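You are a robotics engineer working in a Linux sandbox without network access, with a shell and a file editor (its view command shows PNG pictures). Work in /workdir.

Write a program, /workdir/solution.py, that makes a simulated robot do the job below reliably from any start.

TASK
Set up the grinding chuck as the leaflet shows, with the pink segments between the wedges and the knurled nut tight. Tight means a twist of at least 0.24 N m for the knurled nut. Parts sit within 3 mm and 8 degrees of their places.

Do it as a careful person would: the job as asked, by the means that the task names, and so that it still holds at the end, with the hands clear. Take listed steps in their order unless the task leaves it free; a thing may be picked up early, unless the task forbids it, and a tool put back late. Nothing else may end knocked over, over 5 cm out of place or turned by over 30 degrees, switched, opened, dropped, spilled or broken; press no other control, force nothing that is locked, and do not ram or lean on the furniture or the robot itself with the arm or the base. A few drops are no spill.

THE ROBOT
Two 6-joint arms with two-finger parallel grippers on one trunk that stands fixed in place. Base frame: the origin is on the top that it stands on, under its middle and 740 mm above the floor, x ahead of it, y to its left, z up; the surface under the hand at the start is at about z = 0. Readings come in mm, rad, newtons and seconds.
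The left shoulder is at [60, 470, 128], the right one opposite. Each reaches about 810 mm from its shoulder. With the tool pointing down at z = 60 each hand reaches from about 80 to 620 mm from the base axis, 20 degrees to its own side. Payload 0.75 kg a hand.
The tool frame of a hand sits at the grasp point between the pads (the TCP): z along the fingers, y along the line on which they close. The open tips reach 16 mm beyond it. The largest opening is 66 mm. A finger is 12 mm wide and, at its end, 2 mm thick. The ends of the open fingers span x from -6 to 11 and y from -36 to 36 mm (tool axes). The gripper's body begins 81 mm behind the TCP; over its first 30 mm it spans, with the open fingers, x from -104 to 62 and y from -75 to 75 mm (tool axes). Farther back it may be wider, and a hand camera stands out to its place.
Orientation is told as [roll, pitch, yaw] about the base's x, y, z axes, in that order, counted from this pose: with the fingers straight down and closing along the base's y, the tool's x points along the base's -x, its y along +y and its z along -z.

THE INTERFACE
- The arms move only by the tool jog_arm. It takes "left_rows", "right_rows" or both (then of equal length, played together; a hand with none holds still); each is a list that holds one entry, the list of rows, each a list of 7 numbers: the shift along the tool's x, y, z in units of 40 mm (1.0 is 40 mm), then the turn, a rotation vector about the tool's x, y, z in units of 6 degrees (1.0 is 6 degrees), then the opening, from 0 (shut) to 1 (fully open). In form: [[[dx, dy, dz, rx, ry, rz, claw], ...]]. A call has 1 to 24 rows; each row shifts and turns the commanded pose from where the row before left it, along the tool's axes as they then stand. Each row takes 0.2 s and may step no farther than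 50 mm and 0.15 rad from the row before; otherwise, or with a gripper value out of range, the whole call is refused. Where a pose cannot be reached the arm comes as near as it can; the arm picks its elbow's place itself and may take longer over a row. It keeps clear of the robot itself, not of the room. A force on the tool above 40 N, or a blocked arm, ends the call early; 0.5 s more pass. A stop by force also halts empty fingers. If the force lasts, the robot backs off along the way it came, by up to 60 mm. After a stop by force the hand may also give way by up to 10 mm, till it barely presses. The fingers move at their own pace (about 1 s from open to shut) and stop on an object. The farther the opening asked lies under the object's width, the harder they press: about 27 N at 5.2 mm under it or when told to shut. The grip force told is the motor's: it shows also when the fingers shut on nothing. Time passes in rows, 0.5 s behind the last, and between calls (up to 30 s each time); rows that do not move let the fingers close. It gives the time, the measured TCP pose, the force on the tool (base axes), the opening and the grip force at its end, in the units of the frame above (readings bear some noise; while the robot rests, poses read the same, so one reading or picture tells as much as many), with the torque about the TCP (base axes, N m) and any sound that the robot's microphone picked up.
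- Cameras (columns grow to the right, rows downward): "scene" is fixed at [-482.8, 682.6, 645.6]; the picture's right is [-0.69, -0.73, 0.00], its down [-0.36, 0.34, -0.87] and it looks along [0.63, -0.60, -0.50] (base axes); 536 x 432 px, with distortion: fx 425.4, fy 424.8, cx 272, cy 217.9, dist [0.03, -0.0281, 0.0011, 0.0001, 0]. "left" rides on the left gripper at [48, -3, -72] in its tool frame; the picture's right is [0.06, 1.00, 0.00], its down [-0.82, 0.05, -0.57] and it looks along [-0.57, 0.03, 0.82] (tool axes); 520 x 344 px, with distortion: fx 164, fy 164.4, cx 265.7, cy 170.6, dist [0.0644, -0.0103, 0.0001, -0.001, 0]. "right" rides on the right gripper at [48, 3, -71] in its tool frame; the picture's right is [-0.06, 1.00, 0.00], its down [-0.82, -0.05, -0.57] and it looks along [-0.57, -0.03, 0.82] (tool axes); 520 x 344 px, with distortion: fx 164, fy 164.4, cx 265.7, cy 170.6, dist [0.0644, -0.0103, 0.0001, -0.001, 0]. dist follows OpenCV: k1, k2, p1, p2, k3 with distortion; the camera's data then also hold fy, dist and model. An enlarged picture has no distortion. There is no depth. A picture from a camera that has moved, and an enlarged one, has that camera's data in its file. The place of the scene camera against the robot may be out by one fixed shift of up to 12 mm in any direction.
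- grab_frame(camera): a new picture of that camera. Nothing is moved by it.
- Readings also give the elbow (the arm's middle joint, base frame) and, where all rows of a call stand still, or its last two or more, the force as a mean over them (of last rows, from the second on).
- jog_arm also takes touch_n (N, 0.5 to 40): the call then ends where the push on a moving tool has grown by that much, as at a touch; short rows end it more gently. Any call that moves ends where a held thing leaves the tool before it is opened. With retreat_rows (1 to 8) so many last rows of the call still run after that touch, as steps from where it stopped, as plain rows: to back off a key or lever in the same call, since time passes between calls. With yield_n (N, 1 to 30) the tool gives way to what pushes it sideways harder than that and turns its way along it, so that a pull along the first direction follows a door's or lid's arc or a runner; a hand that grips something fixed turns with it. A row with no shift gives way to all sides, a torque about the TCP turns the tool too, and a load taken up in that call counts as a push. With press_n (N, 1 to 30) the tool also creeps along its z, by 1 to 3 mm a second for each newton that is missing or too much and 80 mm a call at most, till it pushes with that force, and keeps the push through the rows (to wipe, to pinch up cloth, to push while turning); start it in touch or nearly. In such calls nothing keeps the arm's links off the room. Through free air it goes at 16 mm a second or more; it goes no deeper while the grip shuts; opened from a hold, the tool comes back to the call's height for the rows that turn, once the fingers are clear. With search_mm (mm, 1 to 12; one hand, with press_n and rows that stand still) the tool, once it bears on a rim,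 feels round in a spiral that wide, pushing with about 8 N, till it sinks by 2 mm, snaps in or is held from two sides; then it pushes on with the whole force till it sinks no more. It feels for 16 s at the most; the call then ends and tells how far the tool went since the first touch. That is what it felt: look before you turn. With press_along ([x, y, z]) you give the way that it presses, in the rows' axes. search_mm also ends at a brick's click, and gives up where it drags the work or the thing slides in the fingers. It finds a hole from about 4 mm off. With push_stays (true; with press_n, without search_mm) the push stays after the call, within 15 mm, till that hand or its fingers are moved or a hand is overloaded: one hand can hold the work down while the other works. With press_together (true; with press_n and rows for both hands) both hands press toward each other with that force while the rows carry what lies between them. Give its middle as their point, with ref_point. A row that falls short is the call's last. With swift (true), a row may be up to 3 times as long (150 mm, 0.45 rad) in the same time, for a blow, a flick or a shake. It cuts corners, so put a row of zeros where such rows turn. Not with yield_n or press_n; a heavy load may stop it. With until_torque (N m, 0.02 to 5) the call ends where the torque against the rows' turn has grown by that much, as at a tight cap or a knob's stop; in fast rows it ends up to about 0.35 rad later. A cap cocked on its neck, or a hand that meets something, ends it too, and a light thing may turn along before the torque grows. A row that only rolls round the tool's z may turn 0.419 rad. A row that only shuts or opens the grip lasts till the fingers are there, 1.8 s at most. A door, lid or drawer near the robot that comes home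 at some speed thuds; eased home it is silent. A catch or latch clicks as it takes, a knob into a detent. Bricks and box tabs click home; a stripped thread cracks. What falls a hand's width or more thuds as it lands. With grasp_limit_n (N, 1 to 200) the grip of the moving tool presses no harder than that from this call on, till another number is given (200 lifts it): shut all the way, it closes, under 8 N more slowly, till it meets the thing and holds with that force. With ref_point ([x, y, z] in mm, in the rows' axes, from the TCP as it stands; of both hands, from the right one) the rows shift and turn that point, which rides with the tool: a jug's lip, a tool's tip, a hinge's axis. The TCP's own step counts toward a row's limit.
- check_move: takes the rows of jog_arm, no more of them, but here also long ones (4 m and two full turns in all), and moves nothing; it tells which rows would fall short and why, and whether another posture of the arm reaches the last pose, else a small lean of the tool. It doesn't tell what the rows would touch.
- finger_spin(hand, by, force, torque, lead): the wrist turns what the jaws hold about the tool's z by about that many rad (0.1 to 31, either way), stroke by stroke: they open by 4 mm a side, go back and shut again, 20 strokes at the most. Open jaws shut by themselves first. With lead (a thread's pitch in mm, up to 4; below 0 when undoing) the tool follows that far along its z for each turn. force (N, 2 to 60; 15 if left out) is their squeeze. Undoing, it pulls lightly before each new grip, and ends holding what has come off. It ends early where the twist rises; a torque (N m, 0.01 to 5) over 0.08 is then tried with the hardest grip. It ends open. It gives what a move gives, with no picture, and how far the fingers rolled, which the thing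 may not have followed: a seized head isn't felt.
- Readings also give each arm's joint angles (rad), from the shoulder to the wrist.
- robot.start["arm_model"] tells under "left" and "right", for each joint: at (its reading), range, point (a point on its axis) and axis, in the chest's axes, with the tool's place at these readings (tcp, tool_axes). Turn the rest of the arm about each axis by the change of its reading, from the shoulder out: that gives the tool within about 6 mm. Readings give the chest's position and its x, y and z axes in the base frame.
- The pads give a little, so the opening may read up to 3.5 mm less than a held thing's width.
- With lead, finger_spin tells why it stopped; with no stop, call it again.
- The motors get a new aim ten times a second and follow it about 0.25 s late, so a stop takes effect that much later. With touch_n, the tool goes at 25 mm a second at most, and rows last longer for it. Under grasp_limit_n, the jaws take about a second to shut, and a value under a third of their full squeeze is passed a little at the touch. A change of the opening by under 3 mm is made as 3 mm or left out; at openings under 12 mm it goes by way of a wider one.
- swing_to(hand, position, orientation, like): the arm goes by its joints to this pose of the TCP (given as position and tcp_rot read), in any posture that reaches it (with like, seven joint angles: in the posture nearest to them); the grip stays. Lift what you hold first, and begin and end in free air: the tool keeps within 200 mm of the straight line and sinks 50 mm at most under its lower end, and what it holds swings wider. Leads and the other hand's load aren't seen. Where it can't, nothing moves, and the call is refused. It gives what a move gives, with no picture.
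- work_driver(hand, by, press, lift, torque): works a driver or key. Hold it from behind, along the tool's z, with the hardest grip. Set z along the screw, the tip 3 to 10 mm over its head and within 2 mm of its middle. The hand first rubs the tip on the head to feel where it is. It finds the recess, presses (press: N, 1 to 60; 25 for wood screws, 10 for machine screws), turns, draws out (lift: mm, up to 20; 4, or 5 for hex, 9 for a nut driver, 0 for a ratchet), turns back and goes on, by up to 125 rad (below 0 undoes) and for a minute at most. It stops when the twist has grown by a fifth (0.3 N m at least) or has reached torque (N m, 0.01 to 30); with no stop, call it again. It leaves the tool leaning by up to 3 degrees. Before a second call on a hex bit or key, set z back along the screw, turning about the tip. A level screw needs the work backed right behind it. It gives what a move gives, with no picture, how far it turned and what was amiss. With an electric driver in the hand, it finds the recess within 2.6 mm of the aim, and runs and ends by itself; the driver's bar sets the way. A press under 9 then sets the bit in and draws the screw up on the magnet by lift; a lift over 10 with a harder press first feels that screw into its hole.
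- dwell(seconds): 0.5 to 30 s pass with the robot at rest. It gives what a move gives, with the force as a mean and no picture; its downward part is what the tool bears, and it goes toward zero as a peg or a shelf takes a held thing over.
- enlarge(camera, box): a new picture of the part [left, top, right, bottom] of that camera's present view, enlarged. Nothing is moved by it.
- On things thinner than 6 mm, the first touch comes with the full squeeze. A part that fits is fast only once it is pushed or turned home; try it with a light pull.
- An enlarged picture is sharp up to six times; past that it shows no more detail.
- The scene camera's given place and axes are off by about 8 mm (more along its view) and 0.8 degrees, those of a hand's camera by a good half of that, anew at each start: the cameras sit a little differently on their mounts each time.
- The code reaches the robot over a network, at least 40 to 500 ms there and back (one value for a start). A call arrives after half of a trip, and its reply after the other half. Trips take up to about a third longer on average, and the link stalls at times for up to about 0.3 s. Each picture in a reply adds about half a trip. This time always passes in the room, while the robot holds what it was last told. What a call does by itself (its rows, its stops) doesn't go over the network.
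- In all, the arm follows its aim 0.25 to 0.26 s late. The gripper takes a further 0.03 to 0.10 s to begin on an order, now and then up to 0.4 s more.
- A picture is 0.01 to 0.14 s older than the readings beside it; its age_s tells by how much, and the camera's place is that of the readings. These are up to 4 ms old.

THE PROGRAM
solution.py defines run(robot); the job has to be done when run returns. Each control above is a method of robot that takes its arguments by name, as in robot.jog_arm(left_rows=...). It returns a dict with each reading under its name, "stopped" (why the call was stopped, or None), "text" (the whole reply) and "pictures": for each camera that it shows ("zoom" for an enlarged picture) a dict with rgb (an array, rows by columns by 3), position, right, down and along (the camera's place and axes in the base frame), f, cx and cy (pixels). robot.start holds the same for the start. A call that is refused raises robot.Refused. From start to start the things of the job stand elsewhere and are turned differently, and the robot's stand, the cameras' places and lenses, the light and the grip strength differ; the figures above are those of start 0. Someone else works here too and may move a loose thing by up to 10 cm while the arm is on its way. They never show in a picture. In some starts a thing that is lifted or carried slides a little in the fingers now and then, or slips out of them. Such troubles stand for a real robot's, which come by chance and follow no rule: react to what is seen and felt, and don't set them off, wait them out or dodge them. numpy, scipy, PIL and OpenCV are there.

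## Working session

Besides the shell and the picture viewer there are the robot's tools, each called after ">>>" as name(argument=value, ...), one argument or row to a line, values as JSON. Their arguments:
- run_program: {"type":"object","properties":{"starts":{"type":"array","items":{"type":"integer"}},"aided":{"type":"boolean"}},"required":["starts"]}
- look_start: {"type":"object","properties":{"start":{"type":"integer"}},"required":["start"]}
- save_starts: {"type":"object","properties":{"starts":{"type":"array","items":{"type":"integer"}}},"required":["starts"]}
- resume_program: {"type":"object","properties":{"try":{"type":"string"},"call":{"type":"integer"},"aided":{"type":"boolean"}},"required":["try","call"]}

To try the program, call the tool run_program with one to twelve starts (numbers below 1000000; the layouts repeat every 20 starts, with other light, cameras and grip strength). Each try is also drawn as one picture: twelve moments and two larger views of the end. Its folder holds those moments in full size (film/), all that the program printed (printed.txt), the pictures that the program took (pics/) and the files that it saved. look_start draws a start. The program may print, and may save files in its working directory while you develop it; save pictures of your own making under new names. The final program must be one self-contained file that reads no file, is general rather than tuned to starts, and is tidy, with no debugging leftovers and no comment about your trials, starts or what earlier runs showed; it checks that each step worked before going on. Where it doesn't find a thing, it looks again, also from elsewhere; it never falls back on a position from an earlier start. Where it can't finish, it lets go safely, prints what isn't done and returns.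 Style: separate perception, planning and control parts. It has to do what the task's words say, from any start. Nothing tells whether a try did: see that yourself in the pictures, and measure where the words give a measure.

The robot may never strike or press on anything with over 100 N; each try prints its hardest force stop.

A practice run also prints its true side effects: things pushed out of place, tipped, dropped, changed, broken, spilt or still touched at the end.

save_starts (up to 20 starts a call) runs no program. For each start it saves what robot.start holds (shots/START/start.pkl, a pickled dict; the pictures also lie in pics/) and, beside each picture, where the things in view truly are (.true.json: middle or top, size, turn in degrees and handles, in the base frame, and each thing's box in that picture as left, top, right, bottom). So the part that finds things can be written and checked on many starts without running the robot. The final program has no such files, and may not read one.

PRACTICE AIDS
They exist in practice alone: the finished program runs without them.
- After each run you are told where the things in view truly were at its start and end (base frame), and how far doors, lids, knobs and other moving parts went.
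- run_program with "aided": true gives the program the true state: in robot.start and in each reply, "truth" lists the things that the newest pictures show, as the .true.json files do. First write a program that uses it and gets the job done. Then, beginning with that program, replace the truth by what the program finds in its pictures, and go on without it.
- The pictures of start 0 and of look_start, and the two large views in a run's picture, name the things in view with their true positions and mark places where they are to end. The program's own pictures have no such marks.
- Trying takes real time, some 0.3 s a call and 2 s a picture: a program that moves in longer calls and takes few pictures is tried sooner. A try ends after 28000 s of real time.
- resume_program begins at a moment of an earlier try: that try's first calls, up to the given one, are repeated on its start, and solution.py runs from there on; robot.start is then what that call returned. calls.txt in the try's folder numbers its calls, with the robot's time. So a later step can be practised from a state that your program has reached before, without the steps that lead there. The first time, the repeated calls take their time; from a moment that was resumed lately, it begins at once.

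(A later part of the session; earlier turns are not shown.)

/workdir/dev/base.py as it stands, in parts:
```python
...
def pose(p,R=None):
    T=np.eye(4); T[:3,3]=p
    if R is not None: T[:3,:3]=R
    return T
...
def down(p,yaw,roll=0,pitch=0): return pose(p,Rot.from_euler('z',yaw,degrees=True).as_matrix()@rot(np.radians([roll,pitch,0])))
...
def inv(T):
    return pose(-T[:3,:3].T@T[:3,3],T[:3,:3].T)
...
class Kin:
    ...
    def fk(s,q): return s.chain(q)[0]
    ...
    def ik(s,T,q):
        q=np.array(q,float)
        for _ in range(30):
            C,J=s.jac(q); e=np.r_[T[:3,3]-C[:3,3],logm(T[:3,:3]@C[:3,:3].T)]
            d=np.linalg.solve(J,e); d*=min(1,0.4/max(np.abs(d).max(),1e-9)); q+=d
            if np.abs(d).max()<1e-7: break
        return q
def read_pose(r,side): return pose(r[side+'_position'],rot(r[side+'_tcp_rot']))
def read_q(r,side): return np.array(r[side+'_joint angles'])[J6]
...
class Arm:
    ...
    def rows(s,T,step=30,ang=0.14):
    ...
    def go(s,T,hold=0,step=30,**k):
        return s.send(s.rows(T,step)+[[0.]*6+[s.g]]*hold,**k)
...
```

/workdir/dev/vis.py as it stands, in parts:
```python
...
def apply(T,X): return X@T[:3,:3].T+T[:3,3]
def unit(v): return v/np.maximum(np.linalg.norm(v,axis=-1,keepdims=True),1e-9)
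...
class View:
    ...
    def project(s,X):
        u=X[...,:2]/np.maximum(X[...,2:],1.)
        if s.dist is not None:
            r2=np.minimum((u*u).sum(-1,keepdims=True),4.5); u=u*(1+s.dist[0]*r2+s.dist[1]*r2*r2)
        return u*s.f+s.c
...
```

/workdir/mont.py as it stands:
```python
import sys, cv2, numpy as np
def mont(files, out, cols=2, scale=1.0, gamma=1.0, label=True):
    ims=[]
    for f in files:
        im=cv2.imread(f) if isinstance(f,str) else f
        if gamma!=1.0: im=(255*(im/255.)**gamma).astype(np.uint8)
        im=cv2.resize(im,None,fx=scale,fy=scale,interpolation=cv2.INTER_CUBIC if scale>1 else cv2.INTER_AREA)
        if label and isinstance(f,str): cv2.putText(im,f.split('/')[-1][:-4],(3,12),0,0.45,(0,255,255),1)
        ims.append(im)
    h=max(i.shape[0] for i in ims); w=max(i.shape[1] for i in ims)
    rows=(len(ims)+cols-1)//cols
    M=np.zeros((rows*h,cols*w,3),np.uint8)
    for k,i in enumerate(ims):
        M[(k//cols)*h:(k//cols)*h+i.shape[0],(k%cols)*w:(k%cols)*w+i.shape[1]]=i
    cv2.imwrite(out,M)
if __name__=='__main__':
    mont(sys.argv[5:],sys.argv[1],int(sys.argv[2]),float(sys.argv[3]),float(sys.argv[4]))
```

View /workdir/v/body.png

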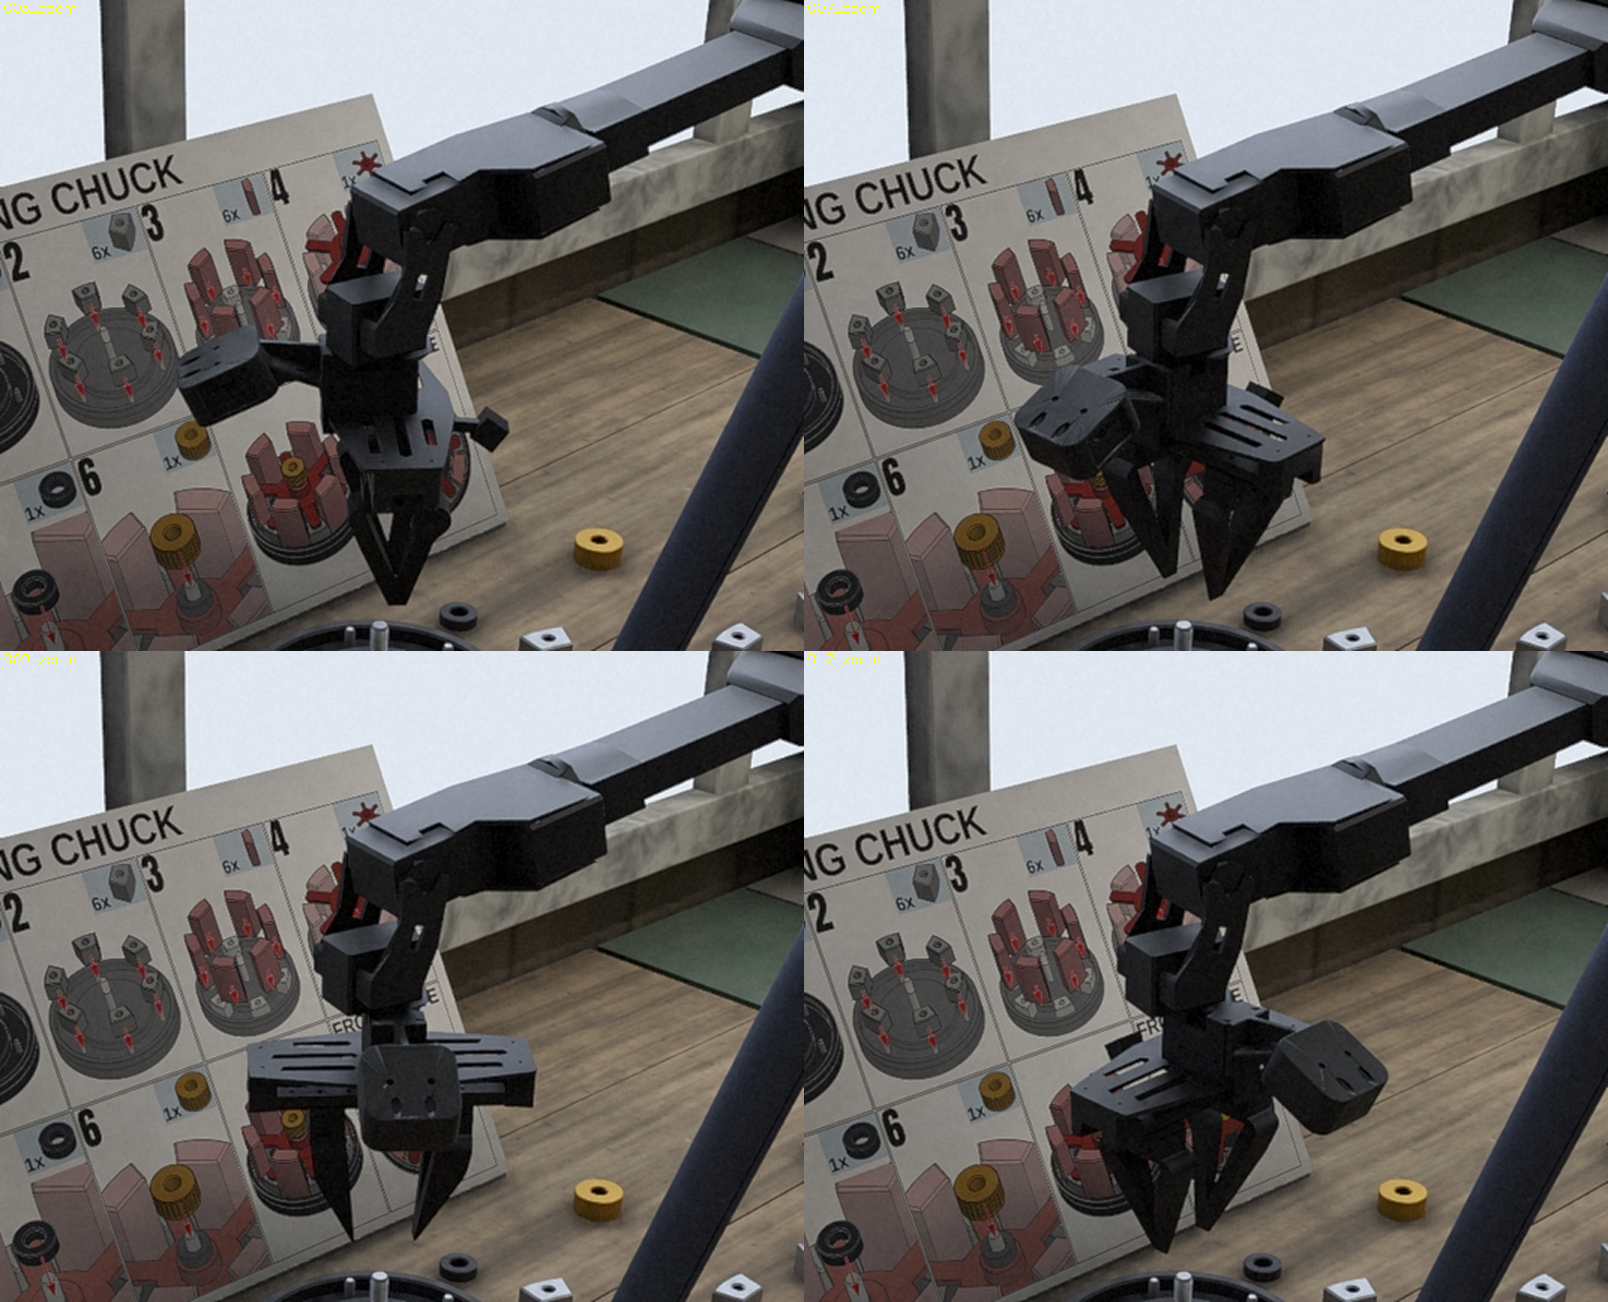

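View /workdir/start0/pics/000_scene.png

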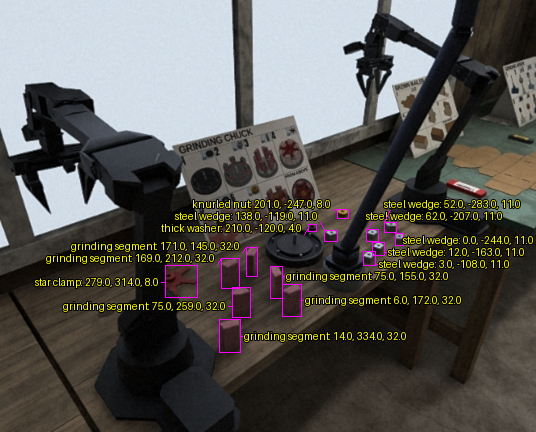

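```bash
cd /workdir && cat > dev/lay.py <<'E'
import json,glob,numpy as np,pickle
def truth(s):
    T={}
    for f in sorted(glob.glob(f'/workdir/shots/{s}/pics/*.true.json')):
        d=json.load(open(f))
        for t in (d if isinstance(d,list) else d.get('things',d)):
            T[(t['name'],tuple(t.get('middle',t.get('top'))))]=t
    return list(T.values())
if __name__=='__main__':
    print(open(sorted(glob.glob('/workdir/shots/0/pics/*.true.json'))[-1]).read()[:1200])
    st=pickle.load(open('shots/0/start.pkl','rb')); print(st['arm_model']['right'])
E
python3 dev/lay.py; cat dev/t4.py | head -70
```

```text
{"time_s": 0.0, "things": [{"name": "steel wedge", "centre": [3.0, -108.0, 11.0], "size": [20.0, 30.0, 22.0], "yaw": 8.0, "tilt": 0, "foot_top_z": [0.0, 22.0], "box": [363, 251, 375, 265]}, {"name": "grinding segment", "centre": [169.0, 212.0, 32.0], "size": [20.0, 41.0, 64.0], "yaw": -5.0, "tilt": 0, "foot_top_z": [0.0, 64.0], "box": [221, 258, 239, 288]}, {"name": "steel wedge", "centre": [0.0, -244.0, 11.0], "size": [20.0, 30.0, 22.0], "yaw": 33.0, "tilt": 0, "foot_top_z": [0.0, 22.0], "box": [395, 233, 403, 245]}, {"name": "grinding segment", "centre": [171.0, 145.0, 32.0], "size": [20.0, 41.0, 64.0], "yaw": 30.0, "tilt": 0, "foot_top_z": [0.0, 64.0], "box": [246, 247, 257, 276]}, {"name": "steel wedge", "centre": [62.0, -207.0, 11.0], "size": [20.0, 30.0, 22.0], "yaw": 2.0, "tilt": 0, "foot_top_z": [0.0, 22.0], "box": [366, 229, 378, 241]}, {"name": "grinding segment", "centre": [14.0, 334.0, 32.0], "size": [20.0, 41.0, 64.0], "yaw": -24.0, "tilt": 0, "foot_top_z": [0.0, 64.0], "box": [219, 319, 240, 352]}, {"name": "steel wedge", "centre": [138.0, -119.0, 11.0], "size": [20.0, 30.0, 22.0], "yaw": -20.0, "tilt": 0, "foot_top_z": [0.0, 22.0], "box": [324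, 230, 337, 241]}, {"nam
{'at': [0.0014, -0.33528, 0.0, 1.58406, -0.00157, 1.90066, 0.0014], 'range': [[-3.05433, 3.05433], [-1.81514, 1.22173], [0.0, 0.0], [0.03491, 3.10669], [-3.05433, 3.05433], [-1.8326, 2.19911], [-3.05433, 3.05433]], 'point': [[60.0, -470.0, -48.0], [60.0, -470.0, 0.0], [60.0, -470.0, 0.0], [17.5, -470.1, 302.9], [207.2, -469.8, 366.2], [302.1, -469.7, 397.9], [301.3, -469.8, 293.2]], 'axis': [[0.0, 0.0, 1.0], [-0.0014, 1.0, 0.0], [0.0, 0.0, 0.0], [-0.0014, 1.0, 0.0], [0.9486, 0.0013, 0.3166], [-0.0009, 1.0, -0.0015], [-0.0078, -0.0015, -1.0]], 'slides': [False, False, False, False, False, False, False], 'tcp': [300.6, -470.0, 198.2], 'tool_axes': [[-1.0, 0.0012, 0.007], [0.0012, 1.0, -0.0015], [-0.007, -0.0015, -1.0]]}
import sys,time; sys.path[:0]=['/workdir/dev','/workdir']
from vis import *
from scipy.optimize import least_squares
np.set_printoptions(precision=2,suppress=True,linewidth=220)
W=pose([165,0,0])
for run in sys.argv[1:]:
  st,out=pickle.load(open(f'dev/cal_{run}.pkl','rb'))
  for side in('right','left'):
    K=Kin(st,side); O=[o for o in out if o['side']==side and o['score']>0.5]
    X=inv(read_pose(st,side))@cam_pose(st['pictures'][side])
    for o in O:
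        o['tool']=o['read'][-1]@inv(X); o['q']=K.ik(o['tool'],read_q(o['r'],side))
        T,P,A=K.chain(o['q']); g=np.array([0,0,-1.])
        com=[(P[1]+P[2])/2,(P[2]+P[4])/2,P[4]+(T[:3,3]-P[4])*0.45]; m=[.8,.8,.7]
        o['tau']=np.array([sum(mm*9.81e-3*np.cross(c-P[j],g)@A[j] for c,mm,k in zip(com,m,(1,2,5)) if j<=k) for j in range(6)])
    def res(x):
        r=[]
        for o in O:
            q=o['q']+x[6:12]*1e-3+np.r_[0,x[12:14],0,0,0]*1e-3*(o['tau']-O[0]['tau'])
            C=W@inv(o['T']); pred=K.fk(q)@X@twist(np.r_[x[:3],x[3:6]*1e-3])
            d=untwist(inv(C@inv(X))@pred@inv(X)); R=o['tool'][:3,:3]
            r.append(np.r_[R@d[:3],R@d[3:]*1e3/3])
        return np.r_[np.ravel(r),x*0.01]
    s=least_squares(res,np.zeros(14),loss='soft_l1'); r=s.fun[:-14].reshape(-1,6)*[1,1,1,3,3,3]
    print(run,side,len(O),s.x,'\n rms',r.std(0))
    if side=='right' and run==sys.argv[1]:
        for o,rr in zip(O,r):
            C=W@inv(o['T'])@inv(X@twist(np.r_[s.x[:3],s.x[3:6]*1e-3]))
            print(o['tag'],o['q'],(K.ik(C,o['q'])-o['q'])*1e3,rr)
```

```bash
cd /workdir && cat > dev/lay.py <<'E'
import json,glob,numpy as np,pickle
def truth(s):
    T={}
    for f in sorted(glob.glob(f'/workdir/shots/{s%20}/pics/*.true.json')):
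        for t in json.load(open(f))['things']: T[(t['name'],tuple(t['centre']))]=t
    return list(T.values())
if __name__=='__main__':
    for s in range(20):
        T=truth(s); out=[]
        for t in T:
            c=np.array(t['centre'][:2])
            if 'chuck' in t['name'] or 'leaf' in t['name']: out.append(f"{t['name'][:5]} {t['centre'][:2]} {t['yaw']}")
            d=min(np.hypot(*(c-[60,470])),np.hypot(*(c-[60,-470])))
            if d<175 or np.hypot(*c)<115: out.append(f"{t['name'].split()[-1]}{tuple(int(x) for x in c)} yaw{t['yaw']:.0f} d{min(d,np.hypot(*c)):.0f}")
        print(s,len(T),'; '.join(out))
    print(sorted({t['name'] for s in range(20) for t in truth(s)}))
    print([ [int(t['yaw']) for t in truth(s) if 'wedge' in t['name'] or 'segm' in t['name']] for s in range(6)])
E
python3 dev/lay.py; cat dev/t6.py | head -60
```

```text
0 15 wedge(3, -108) yaw8 d108; segment(14, 334) yaw-24 d144
1 15 wedge(25, -90) yaw26 d93; wedge(45, -332) yaw36 d139; segment(33, 320) yaw-68 d152; segment(110, 344) yaw-117 d136
2 16 segment(48, 339) yaw-15 d132; wedge(112, -318) yaw-27 d161
3 16 segment(134, 349) yaw-32 d142; segment(18, 104) yaw-41 d106; washer(-12, -88) yaw11 d89; leafl [372.0, 2.0] -90.0
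4 15 segment(67, 331) yaw135 d139
5 15 segment(-3, 112) yaw26 d112; wedge(152, -341) yaw-6 d158; leafl [378.0, -114.0] -87.0
6 15 wedge(27, -79) yaw97 d83; segment(2, 308) yaw18 d172
7 16 wedge(41, -89) yaw85 d98; leafl [371.0, -43.0] -91.0; chuck [165.0, 0.0] -90.0
8 16 segment(-10, 97) yaw-165 d98; segment(64, 95) yaw-36 d115; wedge(65, -315) yaw26 d155; washer(129, -338) yaw-64 d149; leafl [372.0, -67.0] -88.0
9 16 segment(21, 325) yaw-1 d150; segment(148, 332) yaw-24 d164; washer(-12, -88) yaw-165 d89; leafl [372.0, -10.0] -92.0
10 16 segment(51, 91) yaw-179 d104; leafl [369.0, -131.0] -87.0
11 16 segment(23, 87) yaw-20 d90; segment(41, 343) yaw-24 d128; leafl [394.0, 0.0] -90.0
12 16 wedge(55, -321) yaw-17 d149; segment(9, 333) yaw10 d146; leafl [373.0, -105.0] -87.0
13 15 wedge(17, -103) yaw1 d104
14 15 wedge(22, -106) yaw27 d108; segment(34, 78) yaw-15 d85; segment(158, 332) yaw-8 d169
15 16 segment(0, 96) yaw3 d96; segment(-9, 317) yaw4 d168; washer(41, -68) yaw-14 d79; leafl [384.0, -20.0] -92.0
16 16 segment(60, 311) yaw21 d159; leafl [390.0, -71.0] -88.0
17 16 wedge(52, -81) yaw-37 d96; segment(14, 82) yaw-10 d83; wedge(45, -297) yaw-178 d174; segment(23, 328) yaw-8 d147; leafl [390.0, 18.0] -89.0
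18 16 segment(14, 114) yaw-109 d115; leafl [387.0, 30.0] -88.0
19 16 segment(27, 314) yaw-12 d159; segment(-4, 90) yaw-27 d90; leafl [377.0, -21.0] -89.0
['chuck body', 'grinding segment', 'knurled nut', 'leaflet', 'punch case', 'star clamp', 'steel wedge', 'thick washer']
[[8, -5, 33, 30, 2, -24, -20, 63, 6, -8, -43, 155], [26, 19, -12, 2, 36, -68, 142, -23, 13, 115, 19, -117], [-7, 28, -16, -9, 3, -15, -22, -35, -33, -20, -27, -82], [-160, 32, 115, 23, 5, -32, 35, -41, -1, -8, 2, -20], [0, 115, -2, -3, 35, 135, -21, -26, -20, -35, -129, -9], [-11, 26, 19, 11, -2, -20, -15, -46, -14, -84, -6, -157]]
import sys,time; sys.path[:0]=['/workdir/dev','/workdir']
from ba import *
from mont import mont
np.set_printoptions(precision=2,suppress=True,linewidth=200)
cal={(0,'right'):[-3.04,-4.25,11.07,-2.57,6.29,-20.9],(0,'left'):[-1.95,4.12,5.24,-3.36,-4.51,2.13],(3,'right'):[0.55,-0.63,11.74,0.08,-12.54,11.18],(3,'left'):[0.01,1.35,-4.33,-5.28,0.84,-19.57]}
FP=dict(xa=8.8,xb=-1.6,z=16.8,th=1.2,y0=0,sa=.3,sb=.35,so=.3,si=0.05)
def fl(p,gap):
    out=[]; h=22
    for sg in(1,-1):
        out.append(np.array([[p['xb']-p['sb']*h,p['y0']+p['si']*h,-h],[p['xb'],p['y0'],0],[p['xa'],p['y0'],0],[p['xa'],p['y0']+p['th'],0],[p['xa']+p['sa']*h,p['y0']+p['th']+p['so']*h,-h]])*[1,sg,1]+[0,sg*gap/2,p['z']])
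    return out
sets=[]
for s in(0,3):
    L=pickle.load(open(f'runs/006_start{s}/log.pkl','rb')); st=L[0]['r']
    for side in('left','right'):
        X=inv(read_pose(st,side))@cam_pose(st['pictures'][side]); x=np.array(cal[s,side]); print(side,X[:3,3],X[:3,:3].T.ravel().round(3))
        T=inv(X@twist(np.r_[x[:3],x[3:]*1e-3]))
        sets.append(dict(T=T,T0=T,X=X,obs=[([View(p) for p in e['pics'][1:4]],e['r'][side+'_finger_gap']) for e in L if e['kind']=='pics' and e['tag']=='fingers' and e['side']==side]))
p=dict(FP); keys=list(p); m=len(keys)
for sc in[20,20,20,12,12,12,8,8,8,5,5,5,5,5,5,5,3,3,3,2,2,2,1,1,1,1,1]:
    sc*=1e-3; N=m+6*len(sets); H=np.zeros((N,N)); b=np.zeros(N); H[:m,:m]=np.diag([1 if k[0]!='s' else 400 for k in keys]); scs=[]
    for i,d in enumerate(sets):
        T=d['T']; sl=np.r_[np.arange(m),m+6*i+np.arange(6)]; P=np.diag(1/np.r_[1,1,2,np.radians([.3,.3,1])]**2)
        H[np.ix_(sl[m:],sl[m:])]+=P; b[sl[m:]]+=P@untwist(inv(T)@d['T0'])
        for vs,gap in d['obs']:
            S=Outline(fl(p,gap),0.7); D=[]
            for k in keys:
                q=dict(p); q[k]+=1e-3; D.append((S.sample(verts(fl(q,gap)))-S.points)/1e-3)
            D=np.array(D); k,obs=measure(vs,S,T,(),3.5*sc,.35*sc)
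            for v,kk,n,pos,trust,w in obs:
                Xo=S.points[kk]; X=apply(T,Xo); dd=(v.project(X)*n).sum(1)
                g=np.stack([((v.project(X+0.01*T[:3,j])*n).sum(1)-dd)/0.01 for j in range(3)],1)
                J=np.c_[np.einsum('mnk,nk->nm',D[:,kk],g),g,np.cross(Xo,g)]
                sigma=max(0.7,sc*v.f[0]); r,conf,best=assign(pos-dd[:,None],trust,sigma); scs+=list(best)
                W=conf*w/(2*sigma)**2; H[np.ix_(sl,sl)]+=(J*W[:,None]).T@J; b[sl]+=J.T@(W*r)
    dx=np.linalg.solve(H,b)
    for k,x in zip(keys,dx): p[k]=float(p[k]+x)
    for i,d in enumerate(sets): d['T']=d['T']@twist(dx[m+6*i:m+6*i+6])
print(np.mean(scs),{k:round(v,3) for k,v in p.items()})
ims=[]
for d in sets:
    e=untwist(inv(d['T0'])@d['T']); f=untwist(d['X']@d['T']); print(e[:3],np.degrees(e[3:]),' vs nominal',f[:3],np.degrees(f[3:]))
    vs,gap=d['obs'][0]; ims.append(draw(vs[0],Outline(fl(p,gap),.7),d['T']))
```

```bash
cd /workdir && cat > dev/t7.py <<'E'
import sys; sys.path[:0]=['/workdir/dev','/workdir']
from vis import *
from mont import mont
import itertools
L=pickle.load(open('runs/007_start0/log.pkl','rb')); st=L[0]['r']
_,out=pickle.load(open('dev/cal_004_start0.pkl','rb'))
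K=Kin(st,'right')
# scene camera correction from the chuck
E=[e for e in L if e['kind']=='pics']
def box(img,v,T,b,sc,col):
    P=np.array(list(itertools.product(*np.reshape(b,(3,2)))),float); u=(v.project(apply(T,P))+.5)*sc
    for i in range(8):
        for k in(1,2,4):
            if i&k==0: cv2.line(img,tuple(u[i].astype(int).tolist()),tuple(u[i|k].astype(int).tolist()),col,1,cv2.LINE_AA)
ims=[]
for e in E:
    v=View(e['pics'][0]); sc=1.6
    img=cv2.resize((255*(v.rgb[...,::-1]/255.)**.55).astype(np.uint8),None,fx=sc,fy=sc,interpolation=cv2.INTER_CUBIC)
    q=K.ik(read_pose(e['r'],'right'),read_q(e['r'],'right'))
    T=inv(v.read)@pose([float(x) for x in sys.argv[1:4]])@K.fk(q+np.array([float(x) for x in sys.argv[4:10]])*1e-3)
    for b,c in [((-22,22,-75,75,-95,-68),(0,255,0)),((-108,-58,-25,25,-135,-85),(0,255,255)),((40,62,-10,13,-88,-64),(255,0,255)),((-25,25,-25,25,-200,-95),(255,255,0)),((-2,8,16,18,16,17),(0,0,255)),((-2,8,-18,-16,16,17),(0,0,255)),((-22,22,16,45,-68,-45),(255,128,0))]: box(img,v,T,b,sc,c)
    ims.append(img)
mont(ims,'v/a.png',2)
E
python3 dev/t4.py 004_start0 | grep -A1 "004_start0"; python3 dev/t7.py 0 0 0 0 0 0 0 0 0
```

```text
004_start0 right 62 [ -3.04  -4.25  11.07  -2.57   6.29 -20.9   -3.61  -1.88  -1.14  18.54  -2.33 -20.93   0.03   2.54] 
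 rms [0.14 0.15 0.17 0.73 0.57 0.59]
--
004_start0 left 56 [ -1.95   4.12   5.24  -3.36  -4.51   2.13   1.66  10.39  -9.34 -38.81  18.48  -4.24  -0.81  -2.22] 
 rms [0.26 0.26 0.17 1.05 0.7  0.6 ]
```

View /workdir/v/a.png

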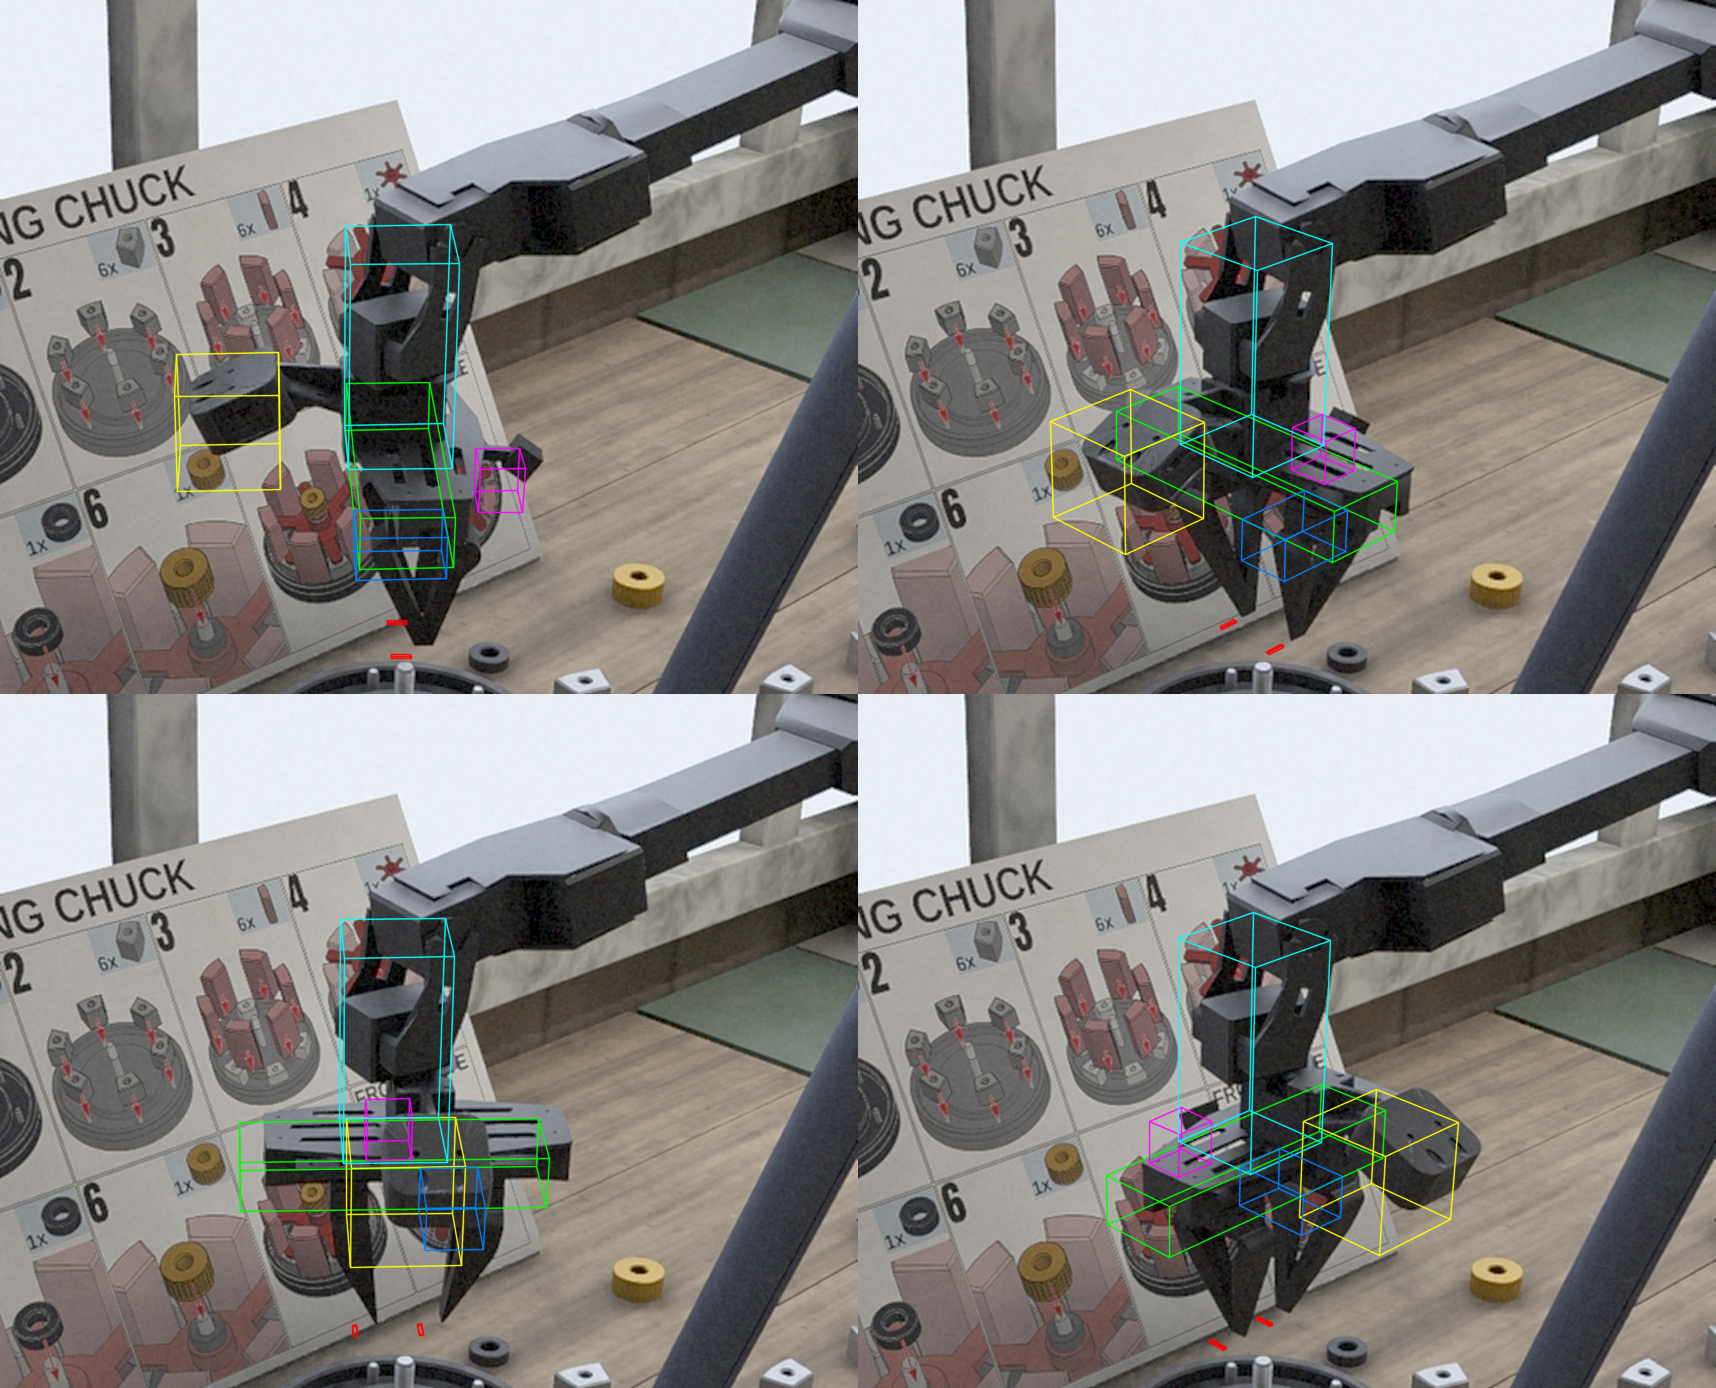

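```bash
cd /workdir && cat > solution.py <<'E'
import sys; sys.path.insert(0,'/workdir/dev')
from base import *
def run(robot):
    LOG=[dict(kind='start',r=robot.start)]
    arms={s:Arm(robot,s,LOG) for s in ('left','right')}
    for side,sg in (('left',1),('right',-1)):
        a=arms[side]; a.go(down([230,sg*400,230],-sg*30))
    a=arms['right']; a.g=0.55
    a.go(down([220,-220,150],70),hold=5)
    r=robot.swing_to(hand='right',position=[220,-220,150],orientation=[0,0,np.radians(70)]); print(r['text'])
    a.cmd=down([220,-220,150],70)
    keep=a.cmd.copy(); rng=np.random.default_rng(0); D=[]
    for i in range(700):
        if i%2:
            az=np.radians(rng.uniform(-110,0)); p=np.r_[rng.uniform(65,135)*np.array([np.cos(az),np.sin(az)]),rng.uniform(15,60) if rng.random()<.6 else rng.uniform(60,170)]
        else:
            az=np.radians(rng.uniform(30,110)); p=np.r_[[60,-470]+rng.uniform(120,200)*np.array([np.cos(az),np.sin(az)]),rng.uniform(15,60) if rng.random()<.6 else rng.uniform(60,170)]
        yaw=rng.uniform(-70,225); tilt=rng.uniform(-35,35)*(rng.random()<.6)
        a.cmd=keep.copy(); rows=[]
        for T in (down([220,-220,150],(yaw+70)/2),down([220,-220,p[2]],yaw,0,tilt),down(p,yaw,0,tilt)): rows+=a.rows(T,1000,10)
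        r=robot.check_move(right_rows=[rows]); D.append((p,yaw,tilt,r['text']))
    pickle.dump((robot.start['arm_model'],D),open('cm.pkl','wb'))
    for box in([240,0,536,290],[300,190,420,290],[60,250,280,432]): LOG.append(dict(kind='pics',pics=[robot.enlarge(camera='scene',box=box)['pictures']['zoom']]))
    pickle.dump(LOG,open('log.pkl','wb'))
E
```

```text
(no output)
```

>>> run_program(
  starts=[0],
  aided=true,
)

```text
start 0: the program ran to its end; ended at 52 s after 707 calls; force stops 0; side effects: none; picture: runs/008_start0/film.png
truly, at the start (base frame, mm): steel wedge middle [3.0, -108.0, 11.0], turned 8.0 degrees; grinding segment middle [169.0, 212.0, 32.0], turned -5.0 degrees; steel wedge middle [0.0, -244.0, 11.0], turned 33.0 degrees; grinding segment middle [171.0, 145.0, 32.0], turned 30.0 degrees; steel wedge middle [62.0, -207.0, 11.0], turned 2.0 degrees; grinding segment middle [14.0, 334.0, 32.0], turned -24.0 degrees; steel wedge middle [138.0, -119.0, 11.0], turned -20.0 degrees; grinding segment middle [75.0, 155.0, 32.0], turned 63.0 degrees; steel wedge middle [12.0, -163.0, 11.0], turned 6.0 degrees; grinding segment middle [6.0, 172.0, 32.0], turned -8.0 degrees; steel wedge middle [52.0, -283.0, 11.0], turned -43.0 degrees; grinding segment middle [75.0, 259.0, 32.0], turned 155.0 degrees; star clamp middle [279.0, 314.0, 8.0], turned -19.0 degrees; thick washer middle [210.0, -120.0, 4.0], turned 77.0 degrees; knurled nut middle [201.0, -247.0, 8.0], turned -118.0 degrees
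truly, at the end (base frame, mm): steel wedge middle [3.0, -108.0, 11.0], turned 8.0 degrees; grinding segment middle [169.0, 212.0, 32.0], turned -5.0 degrees; steel wedge middle [0.0, -244.0, 11.0], turned 33.0 degrees; grinding segment middle [171.0, 145.0, 32.0], turned 30.0 degrees; steel wedge middle [62.0, -207.0, 11.0], turned 2.0 degrees; grinding segment middle [14.0, 334.0, 32.0], turned -24.0 degrees; steel wedge middle [138.0, -119.0, 11.0], turned -20.0 degrees; grinding segment middle [75.0, 155.0, 32.0], turned 63.0 degrees; steel wedge middle [12.0, -163.0, 11.0], turned 6.0 degrees; grinding segment middle [6.0, 172.0, 32.0], turned -8.0 degrees; steel wedge middle [52.0, -283.0, 11.0], turned -43.0 degrees; grinding segment middle [75.0, 259.0, 32.0], turned 155.0 degrees; star clamp middle [279.0, 314.0, 8.0], turned -19.0 degrees; thick washer middle [210.0, -120.0, 4.0], turned 77.0 degrees; knurled nut middle [201.0, -247.0, 8.0], turned -118.0 degrees; leaflet middle [375.0, -31.0, 133.0], turned -92.0 degrees
time_s: 6.9
left_position: [231.4, 400.6, 229.8]
left_tcp_rot: [0.003, 0.011, -0.522]
left_contact_force: [6.9, -1.1, 3.8]
left_moment: [0.04, 0.22, 0.01]
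left_finger_gap: 65.9
left_grasp_force: 0.0
left_joint angles: [0.391, -0.574, 0.0, 2.087, -0.005, 1.639, -0.134]
left_elbow: [-43.9, 513.0, 412.0]
right_position: [218.1, -223.4, 146.1]
right_tcp_rot: [0.0, 0.011, 1.218]
right_contact_force: [-7.5, -9.7, -3.8]
right_moment: [-0.01, -0.08, -0.01]
right_finger_gap: 35.8
right_grasp_force: 0.2
right_joint angles: [1.002, -0.169, 0.0, 2.037, -0.003, 1.285, -0.216]
right_elbow: [64.0, -463.0, 433.8]
chest position: [-0.1, 0.1, 128.0]
chest axes: [[1.0, 0.0, 0.0], [0.0, 1.0, 0.0], [0.0, 0.0, 1.0]]
```

```bash
cd /workdir; cat > dev/t8.py <<'E'
import sys,re; sys.path[:0]=['/workdir/dev','/workdir']
from vis import *
from mont import mont
from scipy.optimize import least_squares,minimize
np.set_printoptions(precision=1,suppress=True,linewidth=200)
_,D=pickle.load(open('runs/008_start0/cm.pkl','rb'))
def boxpts(b,step=10):
    g=[np.linspace(a,c,int(np.ceil((c-a)/step))+1) for a,c in np.reshape(b,(3,2))]
    P=np.stack(np.meshgrid(*g),-1).reshape(-1,3); lo,hi=np.reshape(b,(3,2)).T
    return P[((P==lo)|(P==hi)).any(1)]
BOX=dict(rail=(-28,28,-75,75,-102,-80),hous=(-104,-28,-25,25,-142,-100),cam=(28,62,-10,12,-90,-66),wrist=(-30,30,-30,30,-230,-100),f1=(-22,28,-50,50,-80,-45),f2=(-12,15,-35,35,-45,-15),f3=(-5,10,-24,24,-15,16))
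P={k:boxpts(b) for k,b in BOX.items()}
for kind in(1,0):
    rows=[]
    for i,(p,yaw,tilt,txt) in enumerate(D):
        if i%2!=kind: continue
        bad='fall short' in txt
        if bad and 'body' not in txt: continue
        T=down(p,yaw,0,tilt); c=np.array([0,0]) if kind else np.array([60,-470])
        X={k:apply(T,v) for k,v in P.items()}
        rows.append((bad,X,txt,c,p,yaw,tilt))
    y=np.array([r[0] for r in rows]); print(len(y),y.mean())
    # largest free radius per height from good poses
    for z0 in range(0,330,20):
        d=[]
        for r in rows:
            if r[0]: continue
            best=(1e9,'')
            for k,X in r[1].items():
                m=(X[:,2]>=z0)&(X[:,2]<z0+20)
                if m.any(): best=min(best,(np.linalg.norm(X[m,:2]-r[3],axis=1).min(),k))
            d.append(best)
        print(z0,[(int(a),b) for a,b in sorted(d)[:7]])
    A=np.array([np.vstack(list(r[1].values()))-np.r_[r[3],0] for r in rows]); R=np.linalg.norm(A[...,:2],axis=2)
    for r1 in (np.arange(16,50,3) if kind else np.arange(50,110,5)):
        out=[]
        for h in ([1000] if kind else [130,150,170,190,210,250]):
            d=np.maximum(R-r1,A[...,2]-h).min(1); out.append((int(((d<0)&~y).sum()),int(((d>0)&y).sum())))
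        print(r1,out)
import glob
mont(sorted(glob.glob('runs/008_start0/pics/*zoom.png')),'v/a.png',3,1.1,.55)
E
python3 dev/t8.py
```

```text
350 0.3057142857142857
0 [(49, 'f3'), (50, 'f3'), (57, 'f3'), (61, 'f3'), (67, 'f3'), (70, 'f3'), (74, 'f3')]
20 [(52, 'f3'), (55, 'f2'), (56, 'f3'), (57, 'f2'), (57, 'f3'), (57, 'f3'), (59, 'f3')]
40 [(46, 'f2'), (50, 'f2'), (52, 'f3'), (53, 'f2'), (53, 'f2'), (54, 'f3'), (55, 'f2')]
60 [(37, 'f1'), (37, 'f1'), (39, 'f1'), (40, 'f1'), (42, 'f1'), (42, 'f1'), (44, 'f1')]
80 [(32, 'f1'), (32, 'f1'), (33, 'f1'), (34, 'rail'), (34, 'f1'), (35, 'f1'), (37, 'f1')]
100 [(9, 'rail'), (10, 'rail'), (13, 'rail'), (14, 'rail'), (17, 'cam'), (18, 'rail'), (18, 'hous')]
120 [(3, 'rail'), (10, 'rail'), (11, 'rail'), (11, 'rail'), (12, 'rail'), (14, 'rail'), (14, 'rail')]
140 [(4, 'hous'), (11, 'rail'), (12, 'rail'), (14, 'rail'), (14, 'rail'), (15, 'hous'), (16, 'rail')]
160 [(4, 'hous'), (5, 'f1'), (6, 'rail'), (8, 'rail'), (9, 'hous'), (11, 'rail'), (12, 'wrist')]
180 [(2, 'f1'), (4, 'hous'), (4, 'rail'), (5, 'hous'), (9, 'hous'), (10, 'wrist'), (11, 'rail')]
200 [(3, 'rail'), (3, 'hous'), (4, 'rail'), (4, 'rail'), (5, 'hous'), (9, 'hous'), (10, 'wrist')]
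220 [(1, 'hous'), (3, 'rail'), (4, 'rail'), (4, 'rail'), (5, 'hous'), (5, 'hous'), (6, 'hous')]
240 [(3, 'rail'), (4, 'rail'), (5, 'hous'), (7, 'rail'), (8, 'hous'), (9, 'rail'), (10, 'wrist')]
260 [(1, 'hous'), (3, 'rail'), (4, 'rail'), (5, 'hous'), (9, 'rail'), (10, 'wrist'), (12, 'wrist')]
280 [(5, 'hous'), (10, 'wrist'), (13, 'wrist'), (14, 'hous'), (19, 'wrist'), (21, 'wrist'), (26, 'wrist')]
300 [(13, 'wrist'), (14, 'hous'), (19, 'wrist'), (21, 'wrist'), (25, 'wrist'), (26, 'wrist'), (26, 'wrist')]
320 [(12, 'wrist'), (19, 'wrist'), (23, 'wrist'), (25, 'wrist'), (25, 'wrist'), (26, 'wrist'), (26, 'wrist')]
16 [(35, 24)]
19 [(43, 21)]
22 [(56, 17)]
25 [(65, 16)]
28 [(78, 10)]
31 [(84, 7)]
34 [(92, 4)]
37 [(109, 4)]
40 [(119, 3)]
43 [(134, 3)]
46 [(147, 1)]
49 [(169, 0)]
346 0.2947976878612717
0 [(102, 'f3'), (122, 'f3'), (123, 'f3'), (126, 'f3'), (128, 'f3'), (129, 'f3'), (131, 'f3')]
20 [(110, 'f2'), (115, 'f2'), (117, 'f2'), (121, 'f2'), (122, 'f3'), (123, 'f3'), (124, 'f3')]
40 [(103, 'cam'), (114, 'f3'), (115, 'f2'), (116, 'f2'), (119, 'f2'), (119, 'f3'), (119, 'f2')]
60 [(95, 'cam'), (101, 'f1'), (106, 'f1'), (107, 'cam'), (107, 'f1'), (107, 'f1'), (109, 'f2')]
80 [(88, 'rail'), (92, 'cam'), (93, 'f1'), (96, 'rail'), (96, 'f1'), (98, 'f1'), (98, 'f2')]
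100 [(69, 'cam'), (78, 'rail'), (86, 'rail'), (86, 'hous'), (86, 'rail'), (88, 'rail'), (88, 'rail')]
120 [(65, 'cam'), (65, 'f1'), (70, 'cam'), (70, 'rail'), (70, 'rail'), (73, 'rail'), (77, 'hous')]
140 [(51, 'hous'), (52, 'hous'), (58, 'f1'), (59, 'rail'), (59, 'hous'), (66, 'hous'), (69, 'rail')]
160 [(28, 'rail'), (49, 'rail'), (51, 'hous'), (52, 'hous'), (59, 'hous'), (64, 'cam'), (65, 'hous')]
180 [(26, 'rail'), (42, 'rail'), (50, 'rail'), (51, 'hous'), (52, 'rail'), (52, 'hous'), (53, 'rail')]
200 [(42, 'rail'), (42, 'rail'), (43, 'hous'), (45, 'rail'), (46, 'rail'), (47, 'rail'), (50, 'rail')]
220 [(40, 'rail'), (41, 'rail'), (43, 'hous'), (44, 'rail'), (45, 'rail'), (48, 'wrist'), (51, 'rail')]
240 [(43, 'hous'), (46, 'wrist'), (48, 'wrist'), (54, 'rail'), (55, 'rail'), (55, 'wrist'), (59, 'rail')]
260 [(44, 'wrist'), (45, 'wrist'), (50, 'wrist'), (61, 'wrist'), (65, 'wrist'), (66, 'rail'), (67, 'wrist')]
280 [(41, 'wrist'), (45, 'wrist'), (54, 'wrist'), (62, 'wrist'), (63, 'wrist'), (66, 'wrist'), (67, 'wrist')]
300 [(39, 'wrist'), (46, 'wrist'), (47, 'wrist'), (55, 'wrist'), (61, 'wrist'), (61, 'wrist'), (64, 'wrist')]
320 [(38, 'wrist'), (49, 'wrist'), (56, 'wrist'), (58, 'wrist'), (64, 'wrist'), (67, 'wrist'), (72, 'wrist')]
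50 [(0, 84), (0, 82), (1, 79), (2, 78), (5, 77), (8, 77)]
55 [(0, 82), (1, 77), (3, 72), (6, 71), (11, 71), (14, 71)]
60 [(0, 77), (2, 71), (5, 66), (7, 66), (13, 66), (19, 65)]
65 [(0, 70), (3, 61), (5, 56), (9, 56), (17, 56), (24, 55)]
70 [(1, 55), (7, 45), (13, 43), (20, 42), (26, 42), (31, 41)]
75 [(2, 43), (11, 36), (21, 34), (27, 33), (35, 32), (41, 32)]
80 [(5, 27), (19, 23), (31, 22), (40, 20), (49, 20), (54, 20)]
85 [(7, 23), (24, 18), (37, 16), (48, 15), (58, 15), (66, 15)]
90 [(17, 15), (38, 10), (55, 8), (67, 8), (80, 8), (86, 8)]
95 [(31, 11), (54, 6), (70, 5), (82, 4), (94, 4), (100, 4)]
100 [(43, 3), (70, 3), (85, 2), (98, 2), (108, 2), (114, 2)]
105 [(58, 1), (88, 1), (107, 1), (122, 1), (131, 1), (139, 1)]
```

View /workdir/v/a.png

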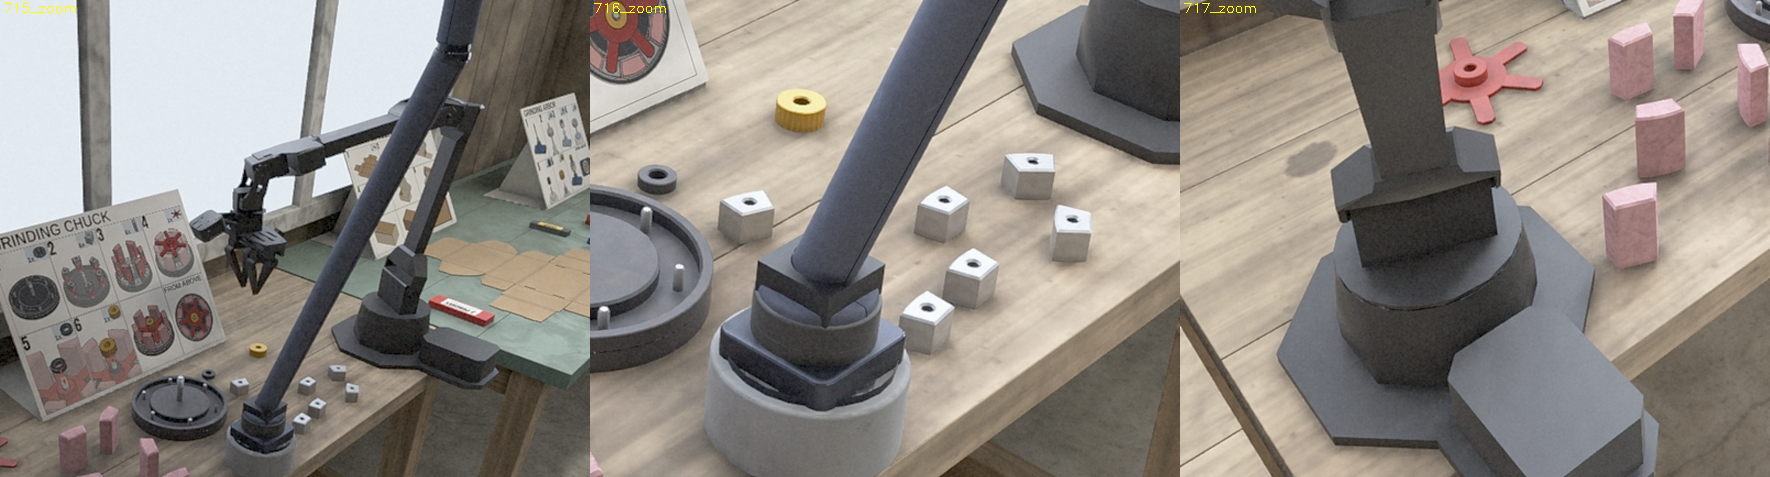

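```bash
cd /workdir && cat > dev/t9.py <<'E'
import sys,re; sys.path[:0]=['/workdir/dev','/workdir']
from vis import *
from scipy.optimize import minimize
np.set_printoptions(precision=2,suppress=True,linewidth=200)
_,D=pickle.load(open('runs/008_start0/cm.pkl','rb'))
def boxpts(b,step=14):
    g=[np.linspace(a,c,int(np.ceil((c-a)/step))+1) for a,c in np.reshape(b,(3,2))]
    P=np.stack(np.meshgrid(*g),-1).reshape(-1,3); lo,hi=np.reshape(b,(3,2)).T
    return P[((P==lo)|(P==hi)).any(1)]
BOX=dict(rail=(-28,28,-75,75,-102,-80),hous=(-104,-28,-25,25,-142,-100),cam=(28,62,-10,12,-90,-66),wrist=(-30,30,-30,30,-230,-100),f1=(-22,28,-50,50,-80,-45),f2=(-12,15,-35,35,-45,-15),f3=(-5,10,-24,24,-15,16))
P=[boxpts(b) for b in BOX.values()]; lab=np.concatenate([[i]*len(p) for i,p in enumerate(P)]); P=np.vstack(P)
def cyl(A,r,h):
    a=np.linalg.norm(A[...,:2],axis=-1)-r; b=A[...,2]-h
    return np.hypot(np.maximum(a,0),np.maximum(b,0))+np.minimum(np.maximum(a,b),0)
def tube(A,x0,lean,r):
    d=unit(np.array([-lean,0,1.])); B=A-[x0,0,90]; t=np.maximum(B@d,-20); return np.linalg.norm(B-t[...,None]*d,axis=-1)-r
for kind in(1,0):
    S=[(p,yaw,tilt,txt) for i,(p,yaw,tilt,txt) in enumerate(D) if i%2==kind and not('fall short' in txt and 'body' not in txt)]
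    y=np.array(['fall short' in s[3] for s in S]); c=np.array([0,0,0]) if kind else np.array([60,-470,0])
    A=np.array([apply(down(p,yaw,0,tilt),P)-c for p,yaw,tilt,_ in S]).astype(np.float32)
    dist=(lambda x:np.minimum(cyl(A,x[0],x[1]),tube(A,x[2],x[3]/100,x[4]))) if kind else (lambda x:np.minimum(cyl(A,x[0],x[1]),cyl(A,x[2],x[3])))
    def loss(x,g=np.zeros(7)):
        d=(dist(x)-g[lab]).min(1); return np.logaddexp(0,np.where(y,d,-d)/2).sum()
    s=minimize(loss,[48,60,0,20,28] if kind else [100,90,65,170],method='Nelder-Mead',options=dict(maxfev=250)); x=s.x
    d=dist(x); k=d.argmin(1); d=d.min(1); print(x,s.fun,'false free',np.sort(d[y&(d>0)]),'false blocked',np.sort(d[~y&(d<0)]))
    for i in np.flatnonzero(y&(d>4)): print(S[i][0],round(S[i][1]),round(S[i][2]),round(d[i],1),list(BOX)[lab[k[i]]],A[i,k[i]],S[i][3][30:130])
E
python3 dev/t9.py
```

```text
[49.96 53.72 -0.   37.61 18.88] 34.72552975742488 false free [0.22 2.37 2.49 2.87 3.35 7.24] false blocked [-4.47 -4.18 -3.49 -1.8  -1.65 -0.78 -0.45 -0.32 -0.23 -0.11]
[ -37.31 -127.49   18.67] 25 33 7.2 rail [  3.33 -26.    88.4 ] ow 3 (row 3: the arm would meet the robot's body; short by 10.0 mm and 0.0 rad; no clear posture rea
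[108.65  90.4   48.62 143.55] 48.03067489772251 false free [0.52 0.73 0.98 1.43 1.75 1.77 1.82 1.93 2.03 2.26 2.29 3.91 4.5 ] false blocked [-11.42  -7.07  -6.34  -2.7   -2.48  -2.17  -1.79  -1.21  -0.99  -0.87  -0.18]
[ 177.43 -381.34   64.33] 166 0 4.5 f2 [97.44 57.53 89.33] ow 3 (row 3: the arm would meet the robot's body; short by 8.0 mm and 0.0 rad; no clear posture reac
```

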